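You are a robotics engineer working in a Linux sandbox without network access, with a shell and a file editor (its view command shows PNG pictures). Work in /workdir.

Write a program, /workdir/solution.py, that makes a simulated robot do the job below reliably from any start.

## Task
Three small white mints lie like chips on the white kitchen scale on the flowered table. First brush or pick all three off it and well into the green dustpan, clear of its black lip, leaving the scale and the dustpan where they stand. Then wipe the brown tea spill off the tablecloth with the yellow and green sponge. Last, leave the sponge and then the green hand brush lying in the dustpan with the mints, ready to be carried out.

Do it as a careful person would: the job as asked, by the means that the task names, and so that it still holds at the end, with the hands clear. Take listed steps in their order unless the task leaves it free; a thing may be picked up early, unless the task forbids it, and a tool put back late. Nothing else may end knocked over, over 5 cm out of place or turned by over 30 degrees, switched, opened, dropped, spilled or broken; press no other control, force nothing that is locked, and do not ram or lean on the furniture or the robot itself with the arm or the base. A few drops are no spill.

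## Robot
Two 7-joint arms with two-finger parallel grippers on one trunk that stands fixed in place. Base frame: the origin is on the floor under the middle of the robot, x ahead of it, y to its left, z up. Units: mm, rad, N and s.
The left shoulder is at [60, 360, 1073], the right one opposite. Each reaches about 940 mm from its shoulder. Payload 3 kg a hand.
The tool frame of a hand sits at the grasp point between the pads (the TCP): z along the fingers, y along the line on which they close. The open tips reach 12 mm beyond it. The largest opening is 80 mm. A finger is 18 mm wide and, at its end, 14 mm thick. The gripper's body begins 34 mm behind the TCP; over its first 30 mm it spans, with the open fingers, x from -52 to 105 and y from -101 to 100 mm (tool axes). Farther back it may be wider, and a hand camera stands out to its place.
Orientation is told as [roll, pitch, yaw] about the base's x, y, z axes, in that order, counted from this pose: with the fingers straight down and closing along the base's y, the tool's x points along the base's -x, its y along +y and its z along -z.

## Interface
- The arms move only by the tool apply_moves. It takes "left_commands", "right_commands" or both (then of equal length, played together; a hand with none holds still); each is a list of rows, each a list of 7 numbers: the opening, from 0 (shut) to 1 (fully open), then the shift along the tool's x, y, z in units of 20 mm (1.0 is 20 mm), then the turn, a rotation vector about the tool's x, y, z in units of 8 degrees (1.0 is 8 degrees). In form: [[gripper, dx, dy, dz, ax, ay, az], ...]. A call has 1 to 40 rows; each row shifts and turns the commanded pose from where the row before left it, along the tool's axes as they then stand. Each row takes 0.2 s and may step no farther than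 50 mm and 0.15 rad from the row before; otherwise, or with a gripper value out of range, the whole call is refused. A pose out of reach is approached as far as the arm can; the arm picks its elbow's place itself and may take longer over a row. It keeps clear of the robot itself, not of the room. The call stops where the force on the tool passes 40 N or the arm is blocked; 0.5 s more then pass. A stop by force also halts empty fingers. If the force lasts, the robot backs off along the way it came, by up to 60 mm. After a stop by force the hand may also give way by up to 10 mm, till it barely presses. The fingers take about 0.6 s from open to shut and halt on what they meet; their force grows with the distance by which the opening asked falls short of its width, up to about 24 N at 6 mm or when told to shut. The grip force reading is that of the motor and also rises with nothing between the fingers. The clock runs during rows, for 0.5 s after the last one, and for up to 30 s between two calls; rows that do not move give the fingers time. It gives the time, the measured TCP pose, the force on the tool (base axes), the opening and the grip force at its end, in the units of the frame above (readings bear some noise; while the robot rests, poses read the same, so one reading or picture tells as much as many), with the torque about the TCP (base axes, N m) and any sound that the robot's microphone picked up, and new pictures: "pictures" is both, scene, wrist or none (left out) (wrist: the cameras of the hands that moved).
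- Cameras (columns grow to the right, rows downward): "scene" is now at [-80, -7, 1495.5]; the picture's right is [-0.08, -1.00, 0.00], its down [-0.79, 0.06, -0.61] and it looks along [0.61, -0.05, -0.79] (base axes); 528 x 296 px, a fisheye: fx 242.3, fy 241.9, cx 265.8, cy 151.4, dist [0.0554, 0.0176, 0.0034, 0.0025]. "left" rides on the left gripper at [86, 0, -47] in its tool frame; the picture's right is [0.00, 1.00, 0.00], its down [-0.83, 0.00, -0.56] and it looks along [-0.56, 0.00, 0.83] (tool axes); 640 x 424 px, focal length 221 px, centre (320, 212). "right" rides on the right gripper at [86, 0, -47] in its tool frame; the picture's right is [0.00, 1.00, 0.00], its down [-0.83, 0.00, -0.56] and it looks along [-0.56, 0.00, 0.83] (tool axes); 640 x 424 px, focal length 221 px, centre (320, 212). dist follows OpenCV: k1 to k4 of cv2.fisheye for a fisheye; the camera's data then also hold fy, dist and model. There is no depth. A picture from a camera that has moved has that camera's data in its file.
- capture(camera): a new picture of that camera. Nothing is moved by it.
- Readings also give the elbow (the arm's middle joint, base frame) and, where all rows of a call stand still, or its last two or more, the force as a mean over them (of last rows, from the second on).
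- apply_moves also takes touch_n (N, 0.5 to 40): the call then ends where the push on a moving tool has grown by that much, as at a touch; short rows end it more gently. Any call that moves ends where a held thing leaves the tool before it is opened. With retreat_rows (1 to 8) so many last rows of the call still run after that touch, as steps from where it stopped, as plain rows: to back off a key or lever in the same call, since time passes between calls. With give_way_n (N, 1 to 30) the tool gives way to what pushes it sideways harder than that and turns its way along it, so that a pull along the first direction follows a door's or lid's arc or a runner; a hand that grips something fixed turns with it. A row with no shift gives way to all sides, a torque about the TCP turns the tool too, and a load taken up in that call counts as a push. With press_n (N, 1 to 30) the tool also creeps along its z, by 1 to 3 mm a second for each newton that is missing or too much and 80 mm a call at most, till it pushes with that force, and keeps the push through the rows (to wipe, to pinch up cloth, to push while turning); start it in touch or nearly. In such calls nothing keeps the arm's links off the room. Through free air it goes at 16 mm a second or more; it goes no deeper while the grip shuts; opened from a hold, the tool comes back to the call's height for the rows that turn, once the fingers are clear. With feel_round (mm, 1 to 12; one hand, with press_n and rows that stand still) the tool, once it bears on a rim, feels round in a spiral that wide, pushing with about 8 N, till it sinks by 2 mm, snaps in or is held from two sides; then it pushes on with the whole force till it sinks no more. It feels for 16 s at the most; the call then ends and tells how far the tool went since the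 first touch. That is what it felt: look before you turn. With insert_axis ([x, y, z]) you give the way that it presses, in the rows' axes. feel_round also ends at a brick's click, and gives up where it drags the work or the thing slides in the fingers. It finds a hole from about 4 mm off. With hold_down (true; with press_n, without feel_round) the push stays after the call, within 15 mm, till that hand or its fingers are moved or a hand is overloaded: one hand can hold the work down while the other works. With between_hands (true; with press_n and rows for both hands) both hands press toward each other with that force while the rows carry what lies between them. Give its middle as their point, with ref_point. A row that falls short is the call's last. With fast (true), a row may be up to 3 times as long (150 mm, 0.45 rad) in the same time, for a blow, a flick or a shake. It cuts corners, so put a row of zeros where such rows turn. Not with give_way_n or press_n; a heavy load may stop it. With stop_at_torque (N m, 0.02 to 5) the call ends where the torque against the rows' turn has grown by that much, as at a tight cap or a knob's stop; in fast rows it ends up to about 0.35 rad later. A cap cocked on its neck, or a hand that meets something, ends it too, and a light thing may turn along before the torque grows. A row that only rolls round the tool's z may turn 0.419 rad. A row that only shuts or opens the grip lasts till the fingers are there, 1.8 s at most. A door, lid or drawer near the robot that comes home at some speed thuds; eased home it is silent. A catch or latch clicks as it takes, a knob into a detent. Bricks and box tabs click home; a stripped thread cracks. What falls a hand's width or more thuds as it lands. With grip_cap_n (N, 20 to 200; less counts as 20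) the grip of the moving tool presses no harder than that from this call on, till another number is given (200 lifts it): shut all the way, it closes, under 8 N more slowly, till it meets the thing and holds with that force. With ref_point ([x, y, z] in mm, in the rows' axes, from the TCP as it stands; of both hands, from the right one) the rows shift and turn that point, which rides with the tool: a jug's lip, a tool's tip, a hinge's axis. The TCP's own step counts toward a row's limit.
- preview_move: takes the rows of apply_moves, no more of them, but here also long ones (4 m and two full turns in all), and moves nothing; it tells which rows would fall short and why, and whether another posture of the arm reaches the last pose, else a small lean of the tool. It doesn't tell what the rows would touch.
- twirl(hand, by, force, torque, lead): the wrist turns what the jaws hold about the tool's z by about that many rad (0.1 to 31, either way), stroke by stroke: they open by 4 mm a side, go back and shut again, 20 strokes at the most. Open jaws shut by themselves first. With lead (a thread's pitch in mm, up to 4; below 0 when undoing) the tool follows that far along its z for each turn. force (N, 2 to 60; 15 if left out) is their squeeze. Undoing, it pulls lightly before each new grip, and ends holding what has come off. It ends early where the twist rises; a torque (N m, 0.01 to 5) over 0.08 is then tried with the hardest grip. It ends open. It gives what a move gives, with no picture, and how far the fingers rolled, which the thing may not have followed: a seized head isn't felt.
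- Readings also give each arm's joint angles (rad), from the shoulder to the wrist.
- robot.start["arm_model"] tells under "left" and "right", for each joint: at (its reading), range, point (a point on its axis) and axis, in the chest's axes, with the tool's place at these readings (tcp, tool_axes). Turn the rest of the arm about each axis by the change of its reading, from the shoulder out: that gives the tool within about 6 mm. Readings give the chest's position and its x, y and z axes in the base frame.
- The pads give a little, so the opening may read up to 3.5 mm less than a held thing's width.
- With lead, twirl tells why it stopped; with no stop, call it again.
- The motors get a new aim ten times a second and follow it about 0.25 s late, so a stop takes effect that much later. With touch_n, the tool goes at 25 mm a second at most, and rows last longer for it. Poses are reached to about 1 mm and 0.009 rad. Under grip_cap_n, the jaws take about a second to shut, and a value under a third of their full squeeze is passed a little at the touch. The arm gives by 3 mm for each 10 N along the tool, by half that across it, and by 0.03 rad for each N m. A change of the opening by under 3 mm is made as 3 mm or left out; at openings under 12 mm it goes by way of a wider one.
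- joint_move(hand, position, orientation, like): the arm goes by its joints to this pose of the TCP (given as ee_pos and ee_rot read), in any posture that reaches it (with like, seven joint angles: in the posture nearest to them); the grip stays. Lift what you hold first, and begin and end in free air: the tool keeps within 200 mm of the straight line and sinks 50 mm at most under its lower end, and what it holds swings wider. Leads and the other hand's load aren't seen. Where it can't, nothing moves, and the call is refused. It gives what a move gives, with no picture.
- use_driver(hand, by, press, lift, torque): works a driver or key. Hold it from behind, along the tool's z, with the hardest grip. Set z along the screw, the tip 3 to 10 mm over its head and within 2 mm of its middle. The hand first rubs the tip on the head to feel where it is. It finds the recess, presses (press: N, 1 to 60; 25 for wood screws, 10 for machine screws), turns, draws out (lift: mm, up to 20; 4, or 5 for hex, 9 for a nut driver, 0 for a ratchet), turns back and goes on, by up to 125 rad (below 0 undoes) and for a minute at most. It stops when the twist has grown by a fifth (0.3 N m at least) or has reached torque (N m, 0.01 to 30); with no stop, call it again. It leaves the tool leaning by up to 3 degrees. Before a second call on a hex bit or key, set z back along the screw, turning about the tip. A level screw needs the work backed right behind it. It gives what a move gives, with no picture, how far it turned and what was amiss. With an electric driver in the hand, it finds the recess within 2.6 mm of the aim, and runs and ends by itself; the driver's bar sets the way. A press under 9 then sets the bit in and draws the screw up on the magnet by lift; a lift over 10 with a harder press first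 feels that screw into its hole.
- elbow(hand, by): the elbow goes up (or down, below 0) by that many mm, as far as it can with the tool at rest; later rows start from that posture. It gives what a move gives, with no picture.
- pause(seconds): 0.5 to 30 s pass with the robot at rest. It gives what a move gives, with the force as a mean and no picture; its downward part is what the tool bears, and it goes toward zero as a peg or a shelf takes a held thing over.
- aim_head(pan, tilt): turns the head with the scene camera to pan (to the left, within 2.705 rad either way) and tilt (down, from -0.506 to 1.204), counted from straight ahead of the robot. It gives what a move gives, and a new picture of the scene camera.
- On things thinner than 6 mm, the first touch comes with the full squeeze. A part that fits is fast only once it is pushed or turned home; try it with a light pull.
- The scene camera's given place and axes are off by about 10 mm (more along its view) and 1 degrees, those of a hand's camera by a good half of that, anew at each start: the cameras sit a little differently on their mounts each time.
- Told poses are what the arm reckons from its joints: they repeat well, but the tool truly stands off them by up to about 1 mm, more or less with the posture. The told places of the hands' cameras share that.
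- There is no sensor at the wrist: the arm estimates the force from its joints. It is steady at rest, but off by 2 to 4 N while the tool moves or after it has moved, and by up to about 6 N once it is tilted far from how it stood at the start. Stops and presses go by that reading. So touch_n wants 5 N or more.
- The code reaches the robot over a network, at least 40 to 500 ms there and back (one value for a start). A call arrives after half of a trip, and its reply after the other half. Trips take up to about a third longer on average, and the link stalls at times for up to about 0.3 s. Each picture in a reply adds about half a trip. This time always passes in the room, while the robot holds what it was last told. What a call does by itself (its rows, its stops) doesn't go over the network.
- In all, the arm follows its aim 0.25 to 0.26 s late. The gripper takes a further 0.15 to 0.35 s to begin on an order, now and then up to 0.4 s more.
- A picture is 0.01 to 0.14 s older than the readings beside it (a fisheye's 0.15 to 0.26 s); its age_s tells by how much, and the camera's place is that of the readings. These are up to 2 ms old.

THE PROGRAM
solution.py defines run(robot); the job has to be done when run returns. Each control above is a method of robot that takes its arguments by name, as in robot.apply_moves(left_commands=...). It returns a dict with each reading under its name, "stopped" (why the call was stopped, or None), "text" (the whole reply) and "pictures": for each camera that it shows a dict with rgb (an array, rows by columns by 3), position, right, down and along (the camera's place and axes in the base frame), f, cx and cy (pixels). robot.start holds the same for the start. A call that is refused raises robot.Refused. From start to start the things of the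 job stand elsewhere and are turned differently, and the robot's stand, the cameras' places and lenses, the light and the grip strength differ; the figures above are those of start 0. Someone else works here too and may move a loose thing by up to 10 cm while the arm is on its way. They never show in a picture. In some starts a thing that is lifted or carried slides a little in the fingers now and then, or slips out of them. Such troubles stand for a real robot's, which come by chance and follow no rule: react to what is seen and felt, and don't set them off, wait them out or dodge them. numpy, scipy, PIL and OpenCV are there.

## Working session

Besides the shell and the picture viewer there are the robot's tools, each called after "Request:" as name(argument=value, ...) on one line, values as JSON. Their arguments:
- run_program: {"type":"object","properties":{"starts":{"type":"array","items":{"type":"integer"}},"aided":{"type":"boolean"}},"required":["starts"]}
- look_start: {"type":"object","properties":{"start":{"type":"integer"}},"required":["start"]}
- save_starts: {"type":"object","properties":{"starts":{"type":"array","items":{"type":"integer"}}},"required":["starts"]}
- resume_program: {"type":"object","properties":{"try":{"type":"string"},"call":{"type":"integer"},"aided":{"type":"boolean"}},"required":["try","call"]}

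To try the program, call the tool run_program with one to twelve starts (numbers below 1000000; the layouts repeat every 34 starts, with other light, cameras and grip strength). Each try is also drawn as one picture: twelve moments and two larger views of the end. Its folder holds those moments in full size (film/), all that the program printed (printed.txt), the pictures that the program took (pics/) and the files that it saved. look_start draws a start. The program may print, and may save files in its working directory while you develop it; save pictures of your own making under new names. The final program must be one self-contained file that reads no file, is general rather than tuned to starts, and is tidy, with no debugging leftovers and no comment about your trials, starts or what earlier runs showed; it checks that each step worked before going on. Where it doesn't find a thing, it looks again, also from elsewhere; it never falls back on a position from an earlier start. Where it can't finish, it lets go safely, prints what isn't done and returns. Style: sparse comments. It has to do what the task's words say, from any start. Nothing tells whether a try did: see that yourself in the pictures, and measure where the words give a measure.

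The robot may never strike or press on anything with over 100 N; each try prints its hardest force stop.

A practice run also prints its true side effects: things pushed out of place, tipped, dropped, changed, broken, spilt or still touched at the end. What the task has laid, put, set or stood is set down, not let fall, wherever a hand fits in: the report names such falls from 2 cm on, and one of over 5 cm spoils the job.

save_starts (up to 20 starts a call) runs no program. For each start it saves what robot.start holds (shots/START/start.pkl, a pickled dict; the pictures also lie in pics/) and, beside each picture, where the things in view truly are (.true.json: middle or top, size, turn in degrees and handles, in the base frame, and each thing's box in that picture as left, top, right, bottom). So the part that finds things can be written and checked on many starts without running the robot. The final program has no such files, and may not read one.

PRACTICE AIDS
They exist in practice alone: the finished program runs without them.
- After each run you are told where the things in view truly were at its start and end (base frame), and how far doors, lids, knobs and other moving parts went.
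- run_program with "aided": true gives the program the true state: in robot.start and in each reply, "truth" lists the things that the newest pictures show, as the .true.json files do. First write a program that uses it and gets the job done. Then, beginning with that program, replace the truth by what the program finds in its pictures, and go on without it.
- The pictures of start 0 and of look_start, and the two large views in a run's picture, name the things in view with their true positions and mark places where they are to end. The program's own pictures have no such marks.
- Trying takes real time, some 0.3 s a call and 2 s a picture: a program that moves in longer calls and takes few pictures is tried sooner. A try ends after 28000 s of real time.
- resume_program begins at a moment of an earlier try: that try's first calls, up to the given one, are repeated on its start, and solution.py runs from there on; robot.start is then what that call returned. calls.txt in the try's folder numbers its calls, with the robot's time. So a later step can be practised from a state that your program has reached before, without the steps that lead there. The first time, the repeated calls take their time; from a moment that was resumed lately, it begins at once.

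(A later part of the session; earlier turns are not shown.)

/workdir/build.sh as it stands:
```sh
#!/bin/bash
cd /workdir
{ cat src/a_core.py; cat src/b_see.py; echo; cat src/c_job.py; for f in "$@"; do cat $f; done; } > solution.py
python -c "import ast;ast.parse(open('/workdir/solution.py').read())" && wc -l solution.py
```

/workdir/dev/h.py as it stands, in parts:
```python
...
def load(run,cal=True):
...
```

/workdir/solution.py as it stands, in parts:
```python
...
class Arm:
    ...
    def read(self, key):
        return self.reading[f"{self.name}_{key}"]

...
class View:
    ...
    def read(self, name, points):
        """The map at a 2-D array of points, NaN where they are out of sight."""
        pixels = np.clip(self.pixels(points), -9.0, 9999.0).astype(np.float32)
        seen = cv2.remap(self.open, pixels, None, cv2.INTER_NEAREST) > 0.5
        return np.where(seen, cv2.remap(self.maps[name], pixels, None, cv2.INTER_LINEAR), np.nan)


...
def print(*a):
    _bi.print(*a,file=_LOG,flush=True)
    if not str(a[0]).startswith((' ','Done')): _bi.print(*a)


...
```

Request:
run_program(starts=[26,54,55])

```text
start 26: the program ran to its end; ended at 569 s after 244 calls; force stops 0; side effects: none; picture: runs/028_start26/film.png
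truly, at the start (base frame, mm): mint middle [578.0, -271.0, 771.0], turned 39.0 degrees; dustpan middle [500.0, 142.0, 782.0], turned 90.0 degrees; mint middle [566.0, -220.0, 771.0], turned -123.0 degrees; mint middle [555.0, -321.0, 771.0], turned 36.0 degrees; sponge middle [432.0, -108.0, 766.0]; hand brush middle [700.0, 9.0, 789.0], turned 90.0 degrees; marker pen middle [750.0, 190.0, 759.0], turned 102.0 degrees; tied handle middle [722.0, 414.0, 836.0]; paper bucket middle [698.0, -650.0, 840.0], turned 90.0 degrees; paper bucket middle [698.0, -650.0, 832.0], turned 30.0 degrees; paper bucket middle [698.0, -650.0, 824.0], turned 105.0 degrees; packing sleeve middle [698.0, -650.0, 845.0]; kitchen scale middle [520.0, -260.0, 759.0], turned 90.0 degrees; finished bucket middle [720.0, 415.0, 825.0], turned 160.0 degrees; long loose string middle [876.0, 106.0, 766.0]; plastic bag middle [734.0, -466.0, 760.0]
truly, at the end (base frame, mm): mint middle [401.0, 162.0, 757.0], turned 161.0 degrees; dustpan middle [500.0, 142.0, 782.0], turned 90.0 degrees; mint middle [425.0, 132.0, 756.0], turned -93.0 degrees; mint middle [419.0, 197.0, 757.0], turned -114.0 degrees; sponge middle [558.0, 221.0, 770.0]; hand brush middle [466.0, 174.0, 792.0], turned -14.0 degrees; kitchen scale middle [520.0, -260.0, 759.0], turned 90.0 degrees; paper bucket middle [698.0, -650.0, 840.0], turned 90.0 degrees; paper bucket middle [698.0, -650.0, 832.0], turned 30.0 degrees; paper bucket middle [698.0, -650.0, 824.0], turned 105.0 degrees; packing sleeve middle [698.0, -650.0, 845.0]
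truly, parts that move: kitchen scale tare button slides from 0 (shut) to 2 (open) mm: -0 at the start, -0 to -0 on the way, -0 at the end
Setback: the mint is no longer there
INJECT mint at [ 61. -43.]
Setback: the mint slipped out

start 54: the program ran to its end; ended at 405 s after 200 calls; force stops 0; side effects: none; picture: runs/028_start54/film.png
truly, at the start (base frame, mm): mint middle [578.0, -271.0, 771.0], turned -147.0 degrees; dustpan middle [500.0, 192.0, 782.0], turned 90.0 degrees; mint middle [578.0, -225.0, 771.0], turned -156.0 degrees; mint middle [460.0, -278.0, 771.0], turned -18.0 degrees; sponge middle [390.0, -67.0, 766.0]; hand brush middle [700.0, 60.0, 789.0], turned 90.0 degrees; marker pen middle [750.0, 240.0, 759.0], turned 102.0 degrees; long loose string middle [876.0, 156.0, 766.0]; long loose string middle [887.0, 174.0, 762.0]; long loose string middle [878.0, 78.0, 760.0]; long loose string middle [905.0, 76.0, 765.0]; kitchen scale middle [520.0, -210.0, 759.0], turned 90.0 degrees; long loose string middle [891.0, 290.0, 759.0]; tied handle middle [722.0, 465.0, 836.0]; kitchen scale tare button middle [606.0, -155.0, 769.0], slid to -0.0 (shut 0.0, open 2.0); finished bucket middle [720.0, 465.0, 825.0], turned 160.0 degrees
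truly, at the end (base frame, mm): mint middle [410.0, 210.0, 757.0], turned -40.0 degrees; dustpan middle [499.0, 192.0, 782.0], turned 90.0 degrees; mint middle [430.0, 182.0, 756.0], turned -131.0 degrees; mint middle [420.0, 246.0, 757.0], turned -1.0 degrees; sponge middle [558.0, 272.0, 770.0]; hand brush middle [469.0, 223.0, 792.0], turned -14.0 degrees; paper bucket middle [698.0, -600.0, 840.0], turned 90.0 degrees; paper bucket middle [698.0, -600.0, 832.0], turned 30.0 degrees; paper bucket middle [698.0, -600.0, 824.0], turned 105.0 degrees; packing sleeve middle [698.0, -600.0, 845.0]
truly, parts that move: kitchen scale tare button slides from 0 (shut) to 2 (open) mm: -0 at the start, -0 to -0 on the way, -0 at the end
INJECT mint at [102. -58.]

start 55: the program ran to its end; ended at 432 s after 213 calls; force stops 0; side effects: none; picture: runs/028_start55/film.png
truly, at the start (base frame, mm): mint middle [614.0, -209.0, 771.0], turned -125.0 degrees; dustpan middle [550.0, 142.0, 782.0], turned 90.0 degrees; mint middle [492.0, -254.0, 771.0], turned -5.0 degrees; mint middle [620.0, -269.0, 771.0], turned -166.0 degrees; sponge middle [476.0, -95.0, 766.0]; hand brush middle [750.0, 9.0, 789.0], turned 90.0 degrees; tied handle middle [772.0, 414.0, 836.0]; marker pen middle [800.0, 190.0, 759.0], turned 102.0 degrees; kitchen scale middle [570.0, -260.0, 759.0], turned 90.0 degrees; finished bucket middle [770.0, 415.0, 825.0], turned 160.0 degrees; kitchen scale tare button middle [656.0, -205.0, 769.0], slid to -0.0 (shut 0.0, open 2.0); long loose string middle [926.0, 106.0, 766.0]; long loose string middle [941.0, 240.0, 759.0]
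truly, at the end (base frame, mm): mint middle [476.0, 132.0, 756.0], turned -61.0 degrees; dustpan middle [550.0, 142.0, 782.0], turned 90.0 degrees; mint middle [456.0, 161.0, 757.0], turned 102.0 degrees; mint middle [469.0, 197.0, 757.0], turned -132.0 degrees; sponge middle [606.0, 221.0, 770.0]; hand brush middle [516.0, 173.0, 792.0], turned -13.0 degrees
truly, parts that move: kitchen scale tare button slides from 0 (shut) to 2 (open) mm: -0 at the start, -0 to -0 on the way, -0 at the end
INJECT mint at [62. 12.]
Setback: the mint is no longer there
```

```bash
cd /workdir; ./build.sh; grep -c "_DEV\|INJECT\|truth\|open(" solution.py; md5sum solution.py; cp solution.py dev/final_v2.py
```

```text
1155 solution.py
0
d4ddf49d7e2e008844c6f8f98ac5d0b4  solution.py
```

Request:
run_program(starts=[30,31,32,33,4127,58213,90466,271828,314159,505050,777001,999983])

```text
start 30: the program ran to its end; ended at 333 s after 172 calls; force stops 0; side effects: none; picture: runs/029_start30/film.png
truly, at the start (base frame, mm): mint middle [569.0, -99.0, 771.0], turned 25.0 degrees; dustpan middle [500.0, 242.0, 782.0], turned 90.0 degrees; mint middle [547.0, -193.0, 771.0], turned -176.0 degrees; mint middle [530.0, -165.0, 771.0], turned -166.0 degrees; sponge middle [415.0, 10.0, 766.0]; hand brush middle [672.0, 158.0, 789.0], turned 94.0 degrees; tied handle middle [722.0, 515.0, 836.0]; paper bucket middle [698.0, -550.0, 840.0], turned 90.0 degrees; marker pen middle [750.0, 290.0, 759.0], turned 102.0 degrees; paper bucket middle [698.0, -550.0, 832.0], turned 30.0 degrees; single paper bucket middle [803.0, -141.0, 824.0], turned 101.0 degrees; finished bucket middle [720.0, 515.0, 825.0], turned 160.0 degrees; paper bucket middle [698.0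, -550.0, 824.0], turned 105.0 degrees; packing sleeve middle [698.0, -550.0, 845.0]; plastic bag middle [734.0, -365.0, 760.0]; kitchen scale middle [520.0, -160.0, 759.0], turned 90.0 degrees
truly, at the end (base frame, mm): mint middle [426.0, 232.0, 756.0], turned 109.0 degrees; dustpan middle [500.0, 242.0, 782.0], turned 90.0 degrees; mint middle [419.0, 301.0, 757.0], turned -171.0 degrees; mint middle [410.0, 263.0, 757.0], turned -93.0 degrees; sponge middle [557.0, 322.0, 770.0]; hand brush middle [466.0, 275.0, 792.0], turned -14.0 degrees; paper bucket middle [698.0, -550.0, 840.0], turned 90.0 degrees; paper bucket middle [698.0, -550.0, 832.0], turned 30.0 degrees; paper bucket middle [698.0, -550.0, 824.0], turned 105.0 degrees; packing sleeve middle [698.0, -550.0, 845.0]
truly, parts that move: kitchen scale tare button slides from 0 (shut) to 2 (open) mm: -0 at the start, -0 to -0 on the way, -0 at the end
Done: finding the things
Done: putting the mints in the dustpan
Done: wiping up the tea
Done: leaving the sponge in the dustpan
Done: leaving the brush in the dustpan

start 31: the program ran to its end; ended at 354 s after 170 calls; force stops 0; side effects: none; picture: runs/029_start31/film.png
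truly, at the start (base frame, mm): mint middle [512.0, -143.0, 771.0], turned -15.0 degrees; dustpan middle [500.0, 242.0, 782.0], turned 90.0 degrees; mint middle [511.0, -209.0, 771.0], turned -104.0 degrees; mint middle [545.0, -228.0, 771.0], turned -89.0 degrees; sponge middle [420.0, 20.0, 766.0]; hand brush middle [700.0, 109.0, 789.0], turned 90.0 degrees; kitchen scale middle [520.0, -160.0, 759.0], turned 90.0 degrees; marker pen middle [750.0, 290.0, 759.0], turned 102.0 degrees; kitchen scale tare button middle [606.0, -105.0, 769.0], slid to -0.0 (shut 0.0, open 2.0); paper bucket middle [698.0, -550.0, 840.0], turned 90.0 degrees; paper bucket middle [698.0, -550.0, 832.0], turned 30.0 degrees; tied handle middle [722.0, 514.0, 836.0]; single paper bucket middle [803.0, -142.0, 824.0], turned 100.0 degrees; paper bucket middle [698.0, -550.0, 824.0], turned 105.0 degrees; plastic bag middle [734.0, -366.0, 760.0]; packing sleeve middle [698.0, -550.0, 845.0]
truly, at the end (base frame, mm): mint middle [428.0, 231.0, 756.0], turned 9.0 degrees; dustpan middle [500.0, 242.0, 782.0], turned 90.0 degrees; mint middle [409.0, 260.0, 757.0], turned -51.0 degrees; mint middle [421.0, 298.0, 757.0], turned -80.0 degrees; sponge middle [557.0, 321.0, 770.0]; hand brush middle [468.0, 274.0, 792.0], turned -14.0 degrees; paper bucket middle [698.0, -550.0, 840.0], turned 90.0 degrees; paper bucket middle [698.0, -550.0, 832.0], turned 30.0 degrees; paper bucket middle [698.0, -550.0, 824.0], turned 105.0 degrees; packing sleeve middle [698.0, -550.0, 845.0]
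truly, parts that move: kitchen scale tare button slides from 0 (shut) to 2 (open) mm: -0 at the start, -0 to -0 on the way, -0 at the end
Done: finding the things
Done: putting the mints in the dustpan
Done: wiping up the tea
Done: leaving the sponge in the dustpan
Done: leaving the brush in the dustpan

start 32: the program ran to its end; ended at 374 s after 176 calls; force stops 0; side effects: none; picture: runs/029_start32/film.png
truly, at the start (base frame, mm): mint middle [633.0, -287.0, 771.0], turned -64.0 degrees; dustpan middle [600.0, 192.0, 782.0], turned 90.0 degrees; mint middle [595.0, -217.0, 771.0], turned 95.0 degrees; mint middle [524.0, -220.0, 771.0], turned -57.0 degrees; sponge middle [520.0, -30.0, 766.0]; hand brush middle [800.0, 60.0, 789.0], turned 90.0 degrees; kitchen scale middle [620.0, -210.0, 759.0], turned 90.0 degrees; kitchen scale tare button middle [706.0, -155.0, 769.0], slid to -0.0 (shut 0.0, open 2.0); marker pen middle [850.0, 240.0, 759.0], turned 102.0 degrees; plastic bag middle [834.0, -415.0, 760.0]; paper bucket middle [798.0, -600.0, 840.0], turned 90.0 degrees; tied handle middle [822.0, 465.0, 836.0]; paper bucket middle [798.0, -600.0, 832.0], turned 30.0 degrees; single paper bucket middle [903.0, -191.0, 824.0], turned 101.0 degrees; paper bucket middle [798.0, -600.0, 824.0], turned 105.0 degrees; packing sleeve middle [798.0, -600.0, 845.0]
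truly, at the end (base frame, mm): mint middle [520.0, 249.0, 757.0], turned -48.0 degrees; dustpan middle [600.0, 192.0, 782.0], turned 90.0 degrees; mint middle [526.0, 183.0, 756.0], turned 128.0 degrees; mint middle [508.0, 213.0, 757.0], turned 45.0 degrees; sponge middle [657.0, 273.0, 770.0]; hand brush middle [568.0, 224.0, 792.0], turned -14.0 degrees
truly, parts that move: kitchen scale tare button slides from 0 (shut) to 2 (open) mm: -0 at the start, -0 to -0 on the way, -0 at the end
Done: finding the things
Done: putting the mints in the dustpan
Done: wiping up the tea
Done: leaving the sponge in the dustpan
Done: leaving the brush in the dustpan

start 33: the program ran to its end; ended at 426 s after 204 calls; force stops 0; side effects: none; picture: runs/029_start33/film.png
truly, at the start (base frame, mm): mint middle [553.0, -249.0, 771.0], turned 139.0 degrees; dustpan middle [600.0, 142.0, 782.0], turned 90.0 degrees; mint middle [641.0, -246.0, 771.0], turned -30.0 degrees; mint middle [577.0, -322.0, 771.0], turned -174.0 degrees; sponge middle [512.0, -113.0, 766.0]; hand brush middle [800.0, 10.0, 789.0], turned 90.0 degrees; kitchen scale middle [620.0, -260.0, 759.0], turned 90.0 degrees; kitchen scale tare button middle [706.0, -205.0, 769.0], slid to -0.0 (shut 0.0, open 2.0); marker pen middle [850.0, 190.0, 759.0], turned 102.0 degrees
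truly, at the end (base frame, mm): mint middle [512.0, 161.0, 757.0], turned -44.0 degrees; dustpan middle [600.0, 142.0, 782.0], turned 90.0 degrees; mint middle [527.0, 133.0, 756.0], turned 3.0 degrees; mint middle [520.0, 200.0, 757.0], turned -147.0 degrees; sponge middle [658.0, 220.0, 770.0]; hand brush middle [568.0, 175.0, 792.0], turned -14.0 degrees
truly, parts that move: kitchen scale tare button slides from 0 (shut) to 2 (open) mm: -0 at the start, -0 to -0 on the way, -0 at the end
Done: finding the things
Setback: the mint slipped out
Setback: the mint is no longer there
Done: putting the mints in the dustpan
Done: wiping up the tea
Done: leaving the sponge in the dustpan
Done: leaving the brush in the dustpan

start 4127: the program ran to its end; ended at 351 s after 172 calls; force stops 0; side effects: none; picture: runs/029_start4127/film.png
truly, at the start (base frame, mm): mint middle [530.0, -201.0, 771.0], turned -131.0 degrees; dustpan middle [550.0, 192.0, 782.0], turned 90.0 degrees; mint middle [543.0, -286.0, 771.0], turned -69.0 degrees; mint middle [545.0, -136.0, 771.0], turned 50.0 degrees; sponge middle [532.0, -51.0, 766.0]; hand brush middle [733.0, 121.0, 789.0], turned -86.0 degrees; kitchen scale middle [570.0, -210.0, 759.0], turned 90.0 degrees; kitchen scale tare button middle [656.0, -155.0, 769.0], slid to -0.0 (shut 0.0, open 2.0); marker pen middle [800.0, 240.0, 759.0], turned 102.0 degrees; tied handle middle [772.0, 464.0, 836.0]; finished bucket middle [770.0, 465.0, 825.0], turned 160.0 degrees; single paper bucket middle [853.0, -192.0, 824.0], turned 100.0 degrees; long loose string middle [926.0, 156.0, 766.0]; plastic bag middle [784.0, -416.0, 760.0]; long loose string middle [938.0, 174.0, 762.0]; long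 loose string middle [941.0, 290.0, 759.0]
truly, at the end (base frame, mm): dustpan middle [550.0, 192.0, 782.0], turned 90.0 degrees; mint middle [470.0, 249.0, 757.0], turned -51.0 degrees; sponge middle [607.0, 271.0, 770.0]; hand brush middle [519.0, 225.0, 792.0], turned -14.0 degrees
truly, parts that move: kitchen scale tare button slides from 0 (shut) to 2 (open) mm: -0 at the start, -0 to -0 on the way, -0 at the end
Done: finding the things
Done: putting the mints in the dustpan
Done: wiping up the tea
Done: leaving the sponge in the dustpan
Done: leaving the brush in the dustpan

start 58213: the program ran to its end; ended at 347 s after 181 calls; force stops 0; side effects: none; picture: runs/029_start58213/film.png
truly, at the start (base frame, mm): mint middle [439.0, -146.0, 771.0], turned -56.0 degrees; dustpan middle [500.0, 192.0, 782.0], turned 90.0 degrees; mint middle [569.0, -243.0, 771.0], turned 2.0 degrees; mint middle [523.0, -246.0, 771.0], turned -166.0 degrees; sponge middle [455.0, -52.0, 766.0]; hand brush middle [678.0, 130.0, 789.0], turned -87.0 degrees; kitchen scale middle [520.0, -210.0, 759.0], turned 90.0 degrees; kitchen scale tare button middle [606.0, -155.0, 769.0], slid to -0.0 (shut 0.0, open 2.0); single paper bucket middle [803.0, -191.0, 824.0], turned 101.0 degrees; plastic bag middle [734.0, -415.0, 760.0]; paper bucket middle [698.0, -600.0, 840.0], turned 90.0 degrees; paper bucket middle [698.0, -600.0, 832.0], turned 30.0 degrees; paper bucket middle [698.0, -600.0, 824.0], turned 105.0 degrees; packing sleeve middle [698.0, -600.0, 845.0]; marker pen middle [750.0, 240.0, 759.0], turned 102.0 degrees; tied handle middle [722.0, 465.0, 836.0]
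truly, at the end (base frame, mm): mint middle [426.0, 182.0, 756.0], turned -40.0 degrees; dustpan middle [500.0, 192.0, 782.0], turned 90.0 degrees; mint middle [421.0, 248.0, 757.0], turned 5.0 degrees; sponge middle [556.0, 272.0, 770.0]; hand brush middle [468.0, 224.0, 792.0], turned -14.0 degrees; paper bucket middle [698.0, -600.0, 840.0], turned 90.0 degrees; paper bucket middle [698.0, -600.0, 832.0], turned 30.0 degrees; paper bucket middle [698.0, -600.0, 824.0], turned 105.0 degrees; packing sleeve middle [698.0, -600.0, 845.0]
truly, parts that move: kitchen scale tare button slides from 0 (shut) to 2 (open) mm: -0 at the start, -0 to -0 on the way, -0 at the end
Done: finding the things
Done: putting the mints in the dustpan
Done: wiping up the tea
Done: leaving the sponge in the dustpan
Done: leaving the brush in the dustpan

start 90466: the program ran to its end; ended at 351 s after 176 calls; force stops 0; side effects: none; picture: runs/029_start90466/film.png
truly, at the start (base frame, mm): mint middle [578.0, -271.0, 771.0], turned 39.0 degrees; dustpan middle [500.0, 142.0, 782.0], turned 90.0 degrees; mint middle [566.0, -220.0, 771.0], turned -123.0 degrees; mint middle [555.0, -321.0, 771.0], turned 36.0 degrees; sponge middle [432.0, -108.0, 766.0]; hand brush middle [700.0, 10.0, 789.0], turned 90.0 degrees; kitchen scale middle [520.0, -260.0, 759.0], turned 90.0 degrees; kitchen scale tare button middle [606.0, -205.0, 769.0], slid to -0.0 (shut 0.0, open 2.0); marker pen middle [750.0, 190.0, 759.0], turned 102.0 degrees; tied handle middle [722.0, 415.0, 836.0]; finished bucket middle [720.0, 415.0, 825.0], turned 160.0 degrees; single paper bucket middle [803.0, -241.0, 824.0], turned 101.0 degrees; long loose string middle [876.0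, 106.0, 766.0]; plastic bag middle [734.0, -465.0, 760.0]; long loose string middle [887.0, 124.0, 762.0]; long loose string middle [891.0, 240.0, 759.0]
truly, at the end (base frame, mm): mint middle [409.0, 162.0, 757.0], turned 152.0 degrees; dustpan middle [500.0, 142.0, 782.0], turned 90.0 degrees; mint middle [425.0, 133.0, 756.0], turned -70.0 degrees; mint middle [421.0, 200.0, 757.0], turned 59.0 degrees; sponge middle [557.0, 222.0, 770.0]; hand brush middle [467.0, 175.0, 792.0], turned -13.0 degrees; kitchen scale middle [520.0, -260.0, 759.0], turned 90.0 degrees; paper bucket middle [698.0, -650.0, 840.0], turned 90.0 degrees; paper bucket middle [698.0, -650.0, 832.0], turned 30.0 degrees; paper bucket middle [698.0, -650.0, 824.0], turned 105.0 degrees; packing sleeve middle [698.0, -650.0, 845.0]
truly, parts that move: kitchen scale tare button slides from 0 (shut) to 2 (open) mm: -0 at the start, -0 to -0 on the way, -0 at the end
Done: finding the things
Done: putting the mints in the dustpan
Done: wiping up the tea
Done: leaving the sponge in the dustpan
Done: leaving the brush in the dustpan

start 271828: the program ran to its end; ended at 333 s after 173 calls; force stops 0; side effects: none; picture: runs/029_start271828/film.png
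truly, at the start (base frame, mm): mint middle [633.0, -287.0, 771.0], turned -64.0 degrees; dustpan middle [600.0, 192.0, 782.0], turned 90.0 degrees; mint middle [595.0, -217.0, 771.0], turned 95.0 degrees; mint middle [524.0, -220.0, 771.0], turned -57.0 degrees; sponge middle [520.0, -30.0, 766.0]; hand brush middle [800.0, 60.0, 789.0], turned 90.0 degrees; kitchen scale middle [620.0, -210.0, 759.0], turned 90.0 degrees; kitchen scale tare button middle [706.0, -155.0, 769.0], slid to -0.0 (shut 0.0, open 2.0); single paper bucket middle [903.0, -191.0, 824.0], turned 101.0 degrees; plastic bag middle [834.0, -415.0, 760.0]
truly, at the end (base frame, mm): mint middle [521.0, 249.0, 757.0], turned -48.0 degrees; dustpan middle [600.0, 192.0, 782.0], turned 90.0 degrees; mint middle [527.0, 183.0, 756.0], turned 127.0 degrees; mint middle [509.0, 212.0, 757.0], turned 45.0 degrees; sponge middle [657.0, 271.0, 770.0]; hand brush middle [568.0, 224.0, 792.0], turned -14.0 degrees
truly, parts that move: kitchen scale tare button slides from 0 (shut) to 2 (open) mm: -0 at the start, -0 to -0 on the way, -0 at the end
Done: finding the things
Done: putting the mints in the dustpan
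Done: wiping up the tea
Done: leaving the sponge in the dustpan
Done: leaving the brush in the dustpan

start 314159: the program ran to its end; ended at 398 s after 177 calls; force stops 0; side effects: none; picture: runs/029_start314159/film.png
truly, at the start (base frame, mm): mint middle [553.0, -249.0, 771.0], turned 139.0 degrees; dustpan middle [600.0, 142.0, 782.0], turned 90.0 degrees; mint middle [641.0, -246.0, 771.0], turned -30.0 degrees; mint middle [577.0, -322.0, 771.0], turned -174.0 degrees; sponge middle [512.0, -113.0, 766.0]; hand brush middle [800.0, 9.0, 789.0], turned 90.0 degrees; kitchen scale middle [620.0, -260.0, 759.0], turned 90.0 degrees; marker pen middle [850.0, 190.0, 759.0], turned 102.0 degrees; tied handle middle [822.0, 414.0, 836.0]; finished bucket middle [820.0, 415.0, 825.0], turned 160.0 degrees; kitchen scale tare button middle [706.0, -205.0, 769.0], slid to -0.0 (shut 0.0, open 2.0)
truly, at the end (base frame, mm): mint middle [508.0, 162.0, 757.0], turned -117.0 degrees; dustpan middle [600.0, 142.0, 782.0], turned 90.0 degrees; mint middle [526.0, 133.0, 756.0], turned 4.0 degrees; mint middle [519.0, 199.0, 757.0], turned -150.0 degrees; sponge middle [657.0, 221.0, 770.0]; hand brush middle [567.0, 175.0, 792.0], turned -14.0 degrees
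truly, parts that move: kitchen scale tare button slides from 0 (shut) to 2 (open) mm: -0 at the start, -0 to -0 on the way, -0 at the end
Done: finding the things
Done: putting the mints in the dustpan
Done: wiping up the tea
Done: leaving the sponge in the dustpan
Done: leaving the brush in the dustpan

start 505050: the program ran to its end; ended at 377 s after 173 calls; force stops 0; side effects: none; picture: runs/029_start505050/film.png
truly, at the start (base frame, mm): mint middle [478.0, -145.0, 771.0], turned -93.0 degrees; dustpan middle [550.0, 192.0, 782.0], turned 90.0 degrees; mint middle [499.0, -288.0, 771.0], turned 147.0 degrees; mint middle [501.0, -260.0, 771.0], turned -2.0 degrees; sponge middle [446.0, -32.0, 766.0]; hand brush middle [750.0, 60.0, 789.0], turned 90.0 degrees; kitchen scale middle [570.0, -210.0, 759.0], turned 90.0 degrees; kitchen scale tare button middle [656.0, -155.0, 769.0], slid to -0.0 (shut 0.0, open 2.0); single paper bucket middle [853.0, -191.0, 824.0], turned 101.0 degrees; plastic bag middle [784.0, -415.0, 760.0]; marker pen middle [800.0, 240.0, 759.0], turned 102.0 degrees; paper bucket middle [748.0, -600.0, 840.0], turned 90.0 degrees; paper bucket middle [748.0, -600.0, 832.0], turned 30.0 degrees; tied handle middle [772.0, 465.0, 836.0]; paper bucket middle [748.0, -600.0, 824.0], turned 105.0 degrees; packing sleeve middle [748.0, -600.0, 845.0]
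truly, at the end (base frame, mm): mint middle [477.0, 183.0, 756.0], turned -70.0 degrees; dustpan middle [550.0, 192.0, 782.0], turned 90.0 degrees; mint middle [470.0, 248.0, 757.0], turned 165.0 degrees; mint middle [458.0, 214.0, 757.0], turned 68.0 degrees; sponge middle [607.0, 272.0, 770.0]; hand brush middle [518.0, 224.0, 792.0], turned -14.0 degrees
truly, parts that move: kitchen scale tare button slides from 0 (shut) to 2 (open) mm: -0 at the start, -0 to -0 on the way, -0 at the end
Done: finding the things
Done: putting the mints in the dustpan
Done: wiping up the tea
Done: leaving the sponge in the dustpan
Done: leaving the brush in the dustpan

start 777001: the program ran to its end; ended at 634 s after 324 calls; force stops 1, the hardest at 40 N; side effects: none; picture: runs/029_start777001/film.png
truly, at the start (base frame, mm): mint middle [553.0, -249.0, 771.0], turned 139.0 degrees; dustpan middle [600.0, 142.0, 782.0], turned 90.0 degrees; mint middle [641.0, -246.0, 771.0], turned -30.0 degrees; mint middle [577.0, -322.0, 771.0], turned -174.0 degrees; sponge middle [512.0, -113.0, 766.0]; hand brush middle [800.0, 10.0, 789.0], turned 90.0 degrees; kitchen scale middle [620.0, -260.0, 759.0], turned 90.0 degrees; kitchen scale tare button middle [706.0, -205.0, 769.0], slid to -0.0 (shut 0.0, open 2.0); single paper bucket middle [903.0, -241.0, 824.0], turned 101.0 degrees; plastic bag middle [834.0, -465.0, 760.0]; paper bucket middle [798.0, -650.0, 840.0], turned 90.0 degrees; paper bucket middle [798.0, -650.0, 832.0], turned 30.0 degrees; paper bucket middle [798.0, -650.0, 824.0], turned 105.0 degrees; packing sleeve middle [798.0, -650.0, 845.0]
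truly, at the end (base frame, mm): mint middle [509.0, 163.0, 757.0], turned -117.0 degrees; dustpan middle [600.0, 142.0, 782.0], turned 90.0 degrees; mint middle [526.0, 134.0, 756.0], turned 4.0 degrees; mint middle [520.0, 196.0, 757.0], turned 148.0 degrees; sponge middle [658.0, 222.0, 770.0]; hand brush middle [567.0, 175.0, 792.0], turned -14.0 degrees
truly, parts that move: kitchen scale tare button slides from 0 (shut) to 2 (open) mm: -0 at the start, -0 to -0 on the way, -0 at the end
Done: finding the things
Setback: the mint slipped out
Setback: a mint lies where the hands cannot get at it
Setback: a mint lies where the hands cannot get at it
Setback: a mint lies where the hands cannot get at it
Setback: a mint lies where the hands cannot get at it
Setback: the right hand did not get down
Done: putting the mints in the dustpan
Done: wiping up the tea
Done: leaving the sponge in the dustpan
Done: leaving the brush in the dustpan

start 999983: the program ran to its end; ended at 370 s after 195 calls; force stops 0; side effects: none; picture: runs/029_start999983/film.png
truly, at the start (base frame, mm): mint middle [606.0, -193.0, 771.0], turned 121.0 degrees; dustpan middle [600.0, 142.0, 782.0], turned 90.0 degrees; mint middle [678.0, -237.0, 771.0], turned 122.0 degrees; mint middle [539.0, -245.0, 771.0], turned -158.0 degrees; sponge middle [521.0, -106.0, 766.0]; hand brush middle [800.0, 10.0, 789.0], turned 90.0 degrees; kitchen scale middle [620.0, -260.0, 759.0], turned 90.0 degrees; kitchen scale tare button middle [706.0, -205.0, 769.0], slid to -0.0 (shut 0.0, open 2.0)
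truly, at the end (base frame, mm): mint middle [527.0, 133.0, 756.0], turned 148.0 degrees; dustpan middle [600.0, 142.0, 782.0], turned 90.0 degrees; mint middle [507.0, 164.0, 757.0], turned -147.0 degrees; mint middle [522.0, 200.0, 757.0], turned -143.0 degrees; sponge middle [659.0, 221.0, 770.0]; hand brush middle [569.0, 175.0, 792.0], turned -14.0 degrees
truly, parts that move: kitchen scale tare button slides from 0 (shut) to 2 (open) mm: -0 at the start, -0 to -0 on the way, -0 at the end
Done: finding the things
Setback: the mint slipped out
Done: putting the mints in the dustpan
Done: wiping up the tea
Done: leaving the sponge in the dustpan
Done: leaving the brush in the dustpan
```

```bash
cd /workdir; ls runs/029_start777001/pics | grep png | sed 's/.png//;s/_left/l/;s/_right/r/' | tr '\n' ' '; echo; cat > dev/t36.py <<'E'
import json,cv2,numpy as np,glob,sys
def rect(f,c,half,z,step):
    j=json.load(open(f[:-4]+'.json')); im=cv2.imread(f)
    P=np.stack(np.meshgrid(np.arange(c[0]-half,c[0]+half,step),np.arange(c[1]-half,c[1]+half,step),[z],indexing='ij'),-1)[:,:,0]
    L=(P-j['position'])@np.array([j['right'],j['down'],j['along']]).T
    px=(L[...,:2]/np.maximum(L[...,2:],1e-3)*j['f']+[j['cx'],j['cy']]).clip(-9,9999).astype(np.float32)
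    return cv2.remap(im,px,None,cv2.INTER_LINEAR)
PAN={30:(500,242),31:(500,242),32:(600,192),33:(600,142),4127:(550,192),58213:(500,192),90466:(500,142),271828:(600,192),314159:(600,142),505050:(550,192),777001:(600,142),999983:(600,142)}
if __name__=='__main__':
  cells=[]
  for s,(x,y) in PAN.items():
    P=sorted(glob.glob(f'runs/029_start{s}/pics/*_left.png'))
    a=rect(P[-9],(x+82,y-212),65,750,130/150); b=rect(P[-10],(x,y+40),135,759,270/150); c=rect(P[-3],(x,y+40),135,759,270/150)
    # the last look before the sponge is put down shows the wiped patch
    a=rect(P[-13],(x+82,y-212),65,750,130/150)
    cv2.putText(a,str(s),(2,12),0,.45,(0,255,255),1)
    cells.append(np.hstack([a[:150,:150],b[:150,:150],c[:150,:150]]))
  cv2.imwrite('dev/m.png',np.vstack([np.hstack(cells[k:k+3]) for k in range(0,12,3)]))
E
python dev/t36.py
```

```text
000l 000r 000_scene 004l 006l 009l 011l 015r 018r 020r 023r 026r 028r 031r 035r 063r 092r 108r 110r 112r 116r 118r 121r 124r 126r 129r 132r 135r 137r 141r 143r 145r 147r 150r 152r 155l 158l 160l 163r 166r 168r 170r 172r 175r 177r 179r 181r 184r 186r 188r 190r 192r 195r 197r 199r 201r 205l 207l 209l 211l 213l 216l 218l 220l 222l 225l 233r 235r 237r 242r 254r 256r 258r 261r 285r 287r 289r 315l 317l 333l 335l 337l 340l 342l 344l 346l 348l 362l 364l 366l 368l 
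```

View /workdir/dev/m.png

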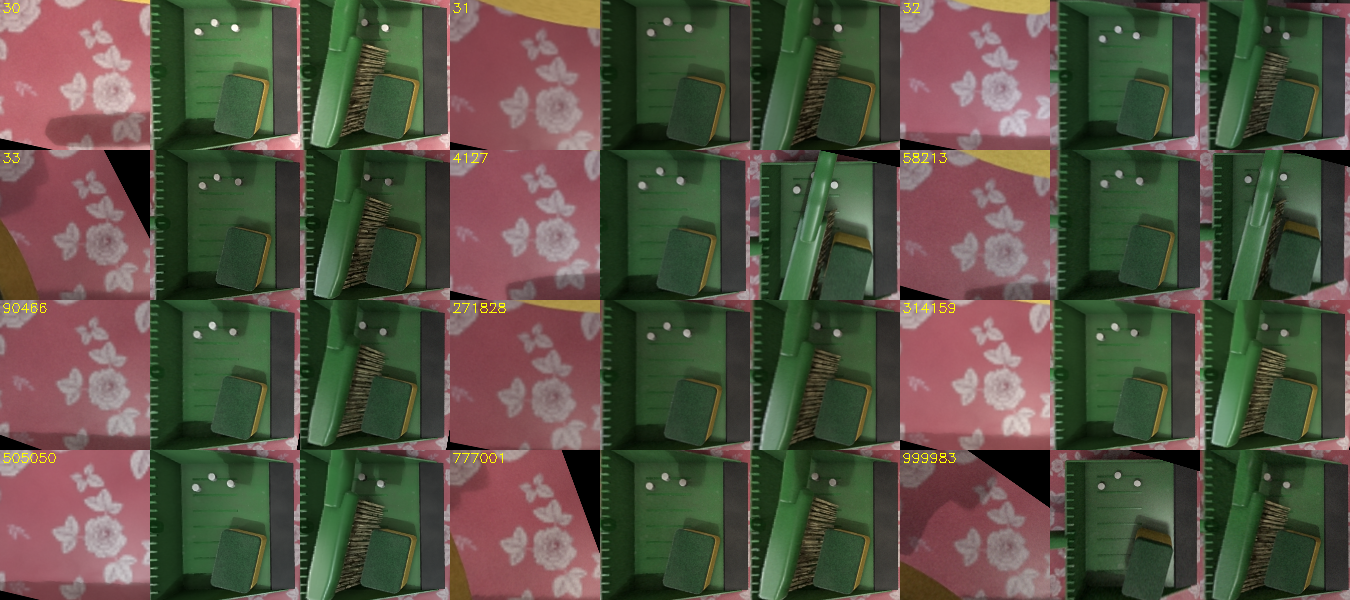

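```bash
cd /workdir && md5sum solution.py dev/final_v2.py && wc -l solution.py && python3 -c "import ast;ast.parse(open('solution.py').read());print('parses')" && grep -nE "open\(|truth|imwrite|pickle|\.save\(" solution.py
```

```text
d4ddf49d7e2e008844c6f8f98ac5d0b4  solution.py
d4ddf49d7e2e008844c6f8f98ac5d0b4  dev/final_v2.py
1155 solution.py
parses
```

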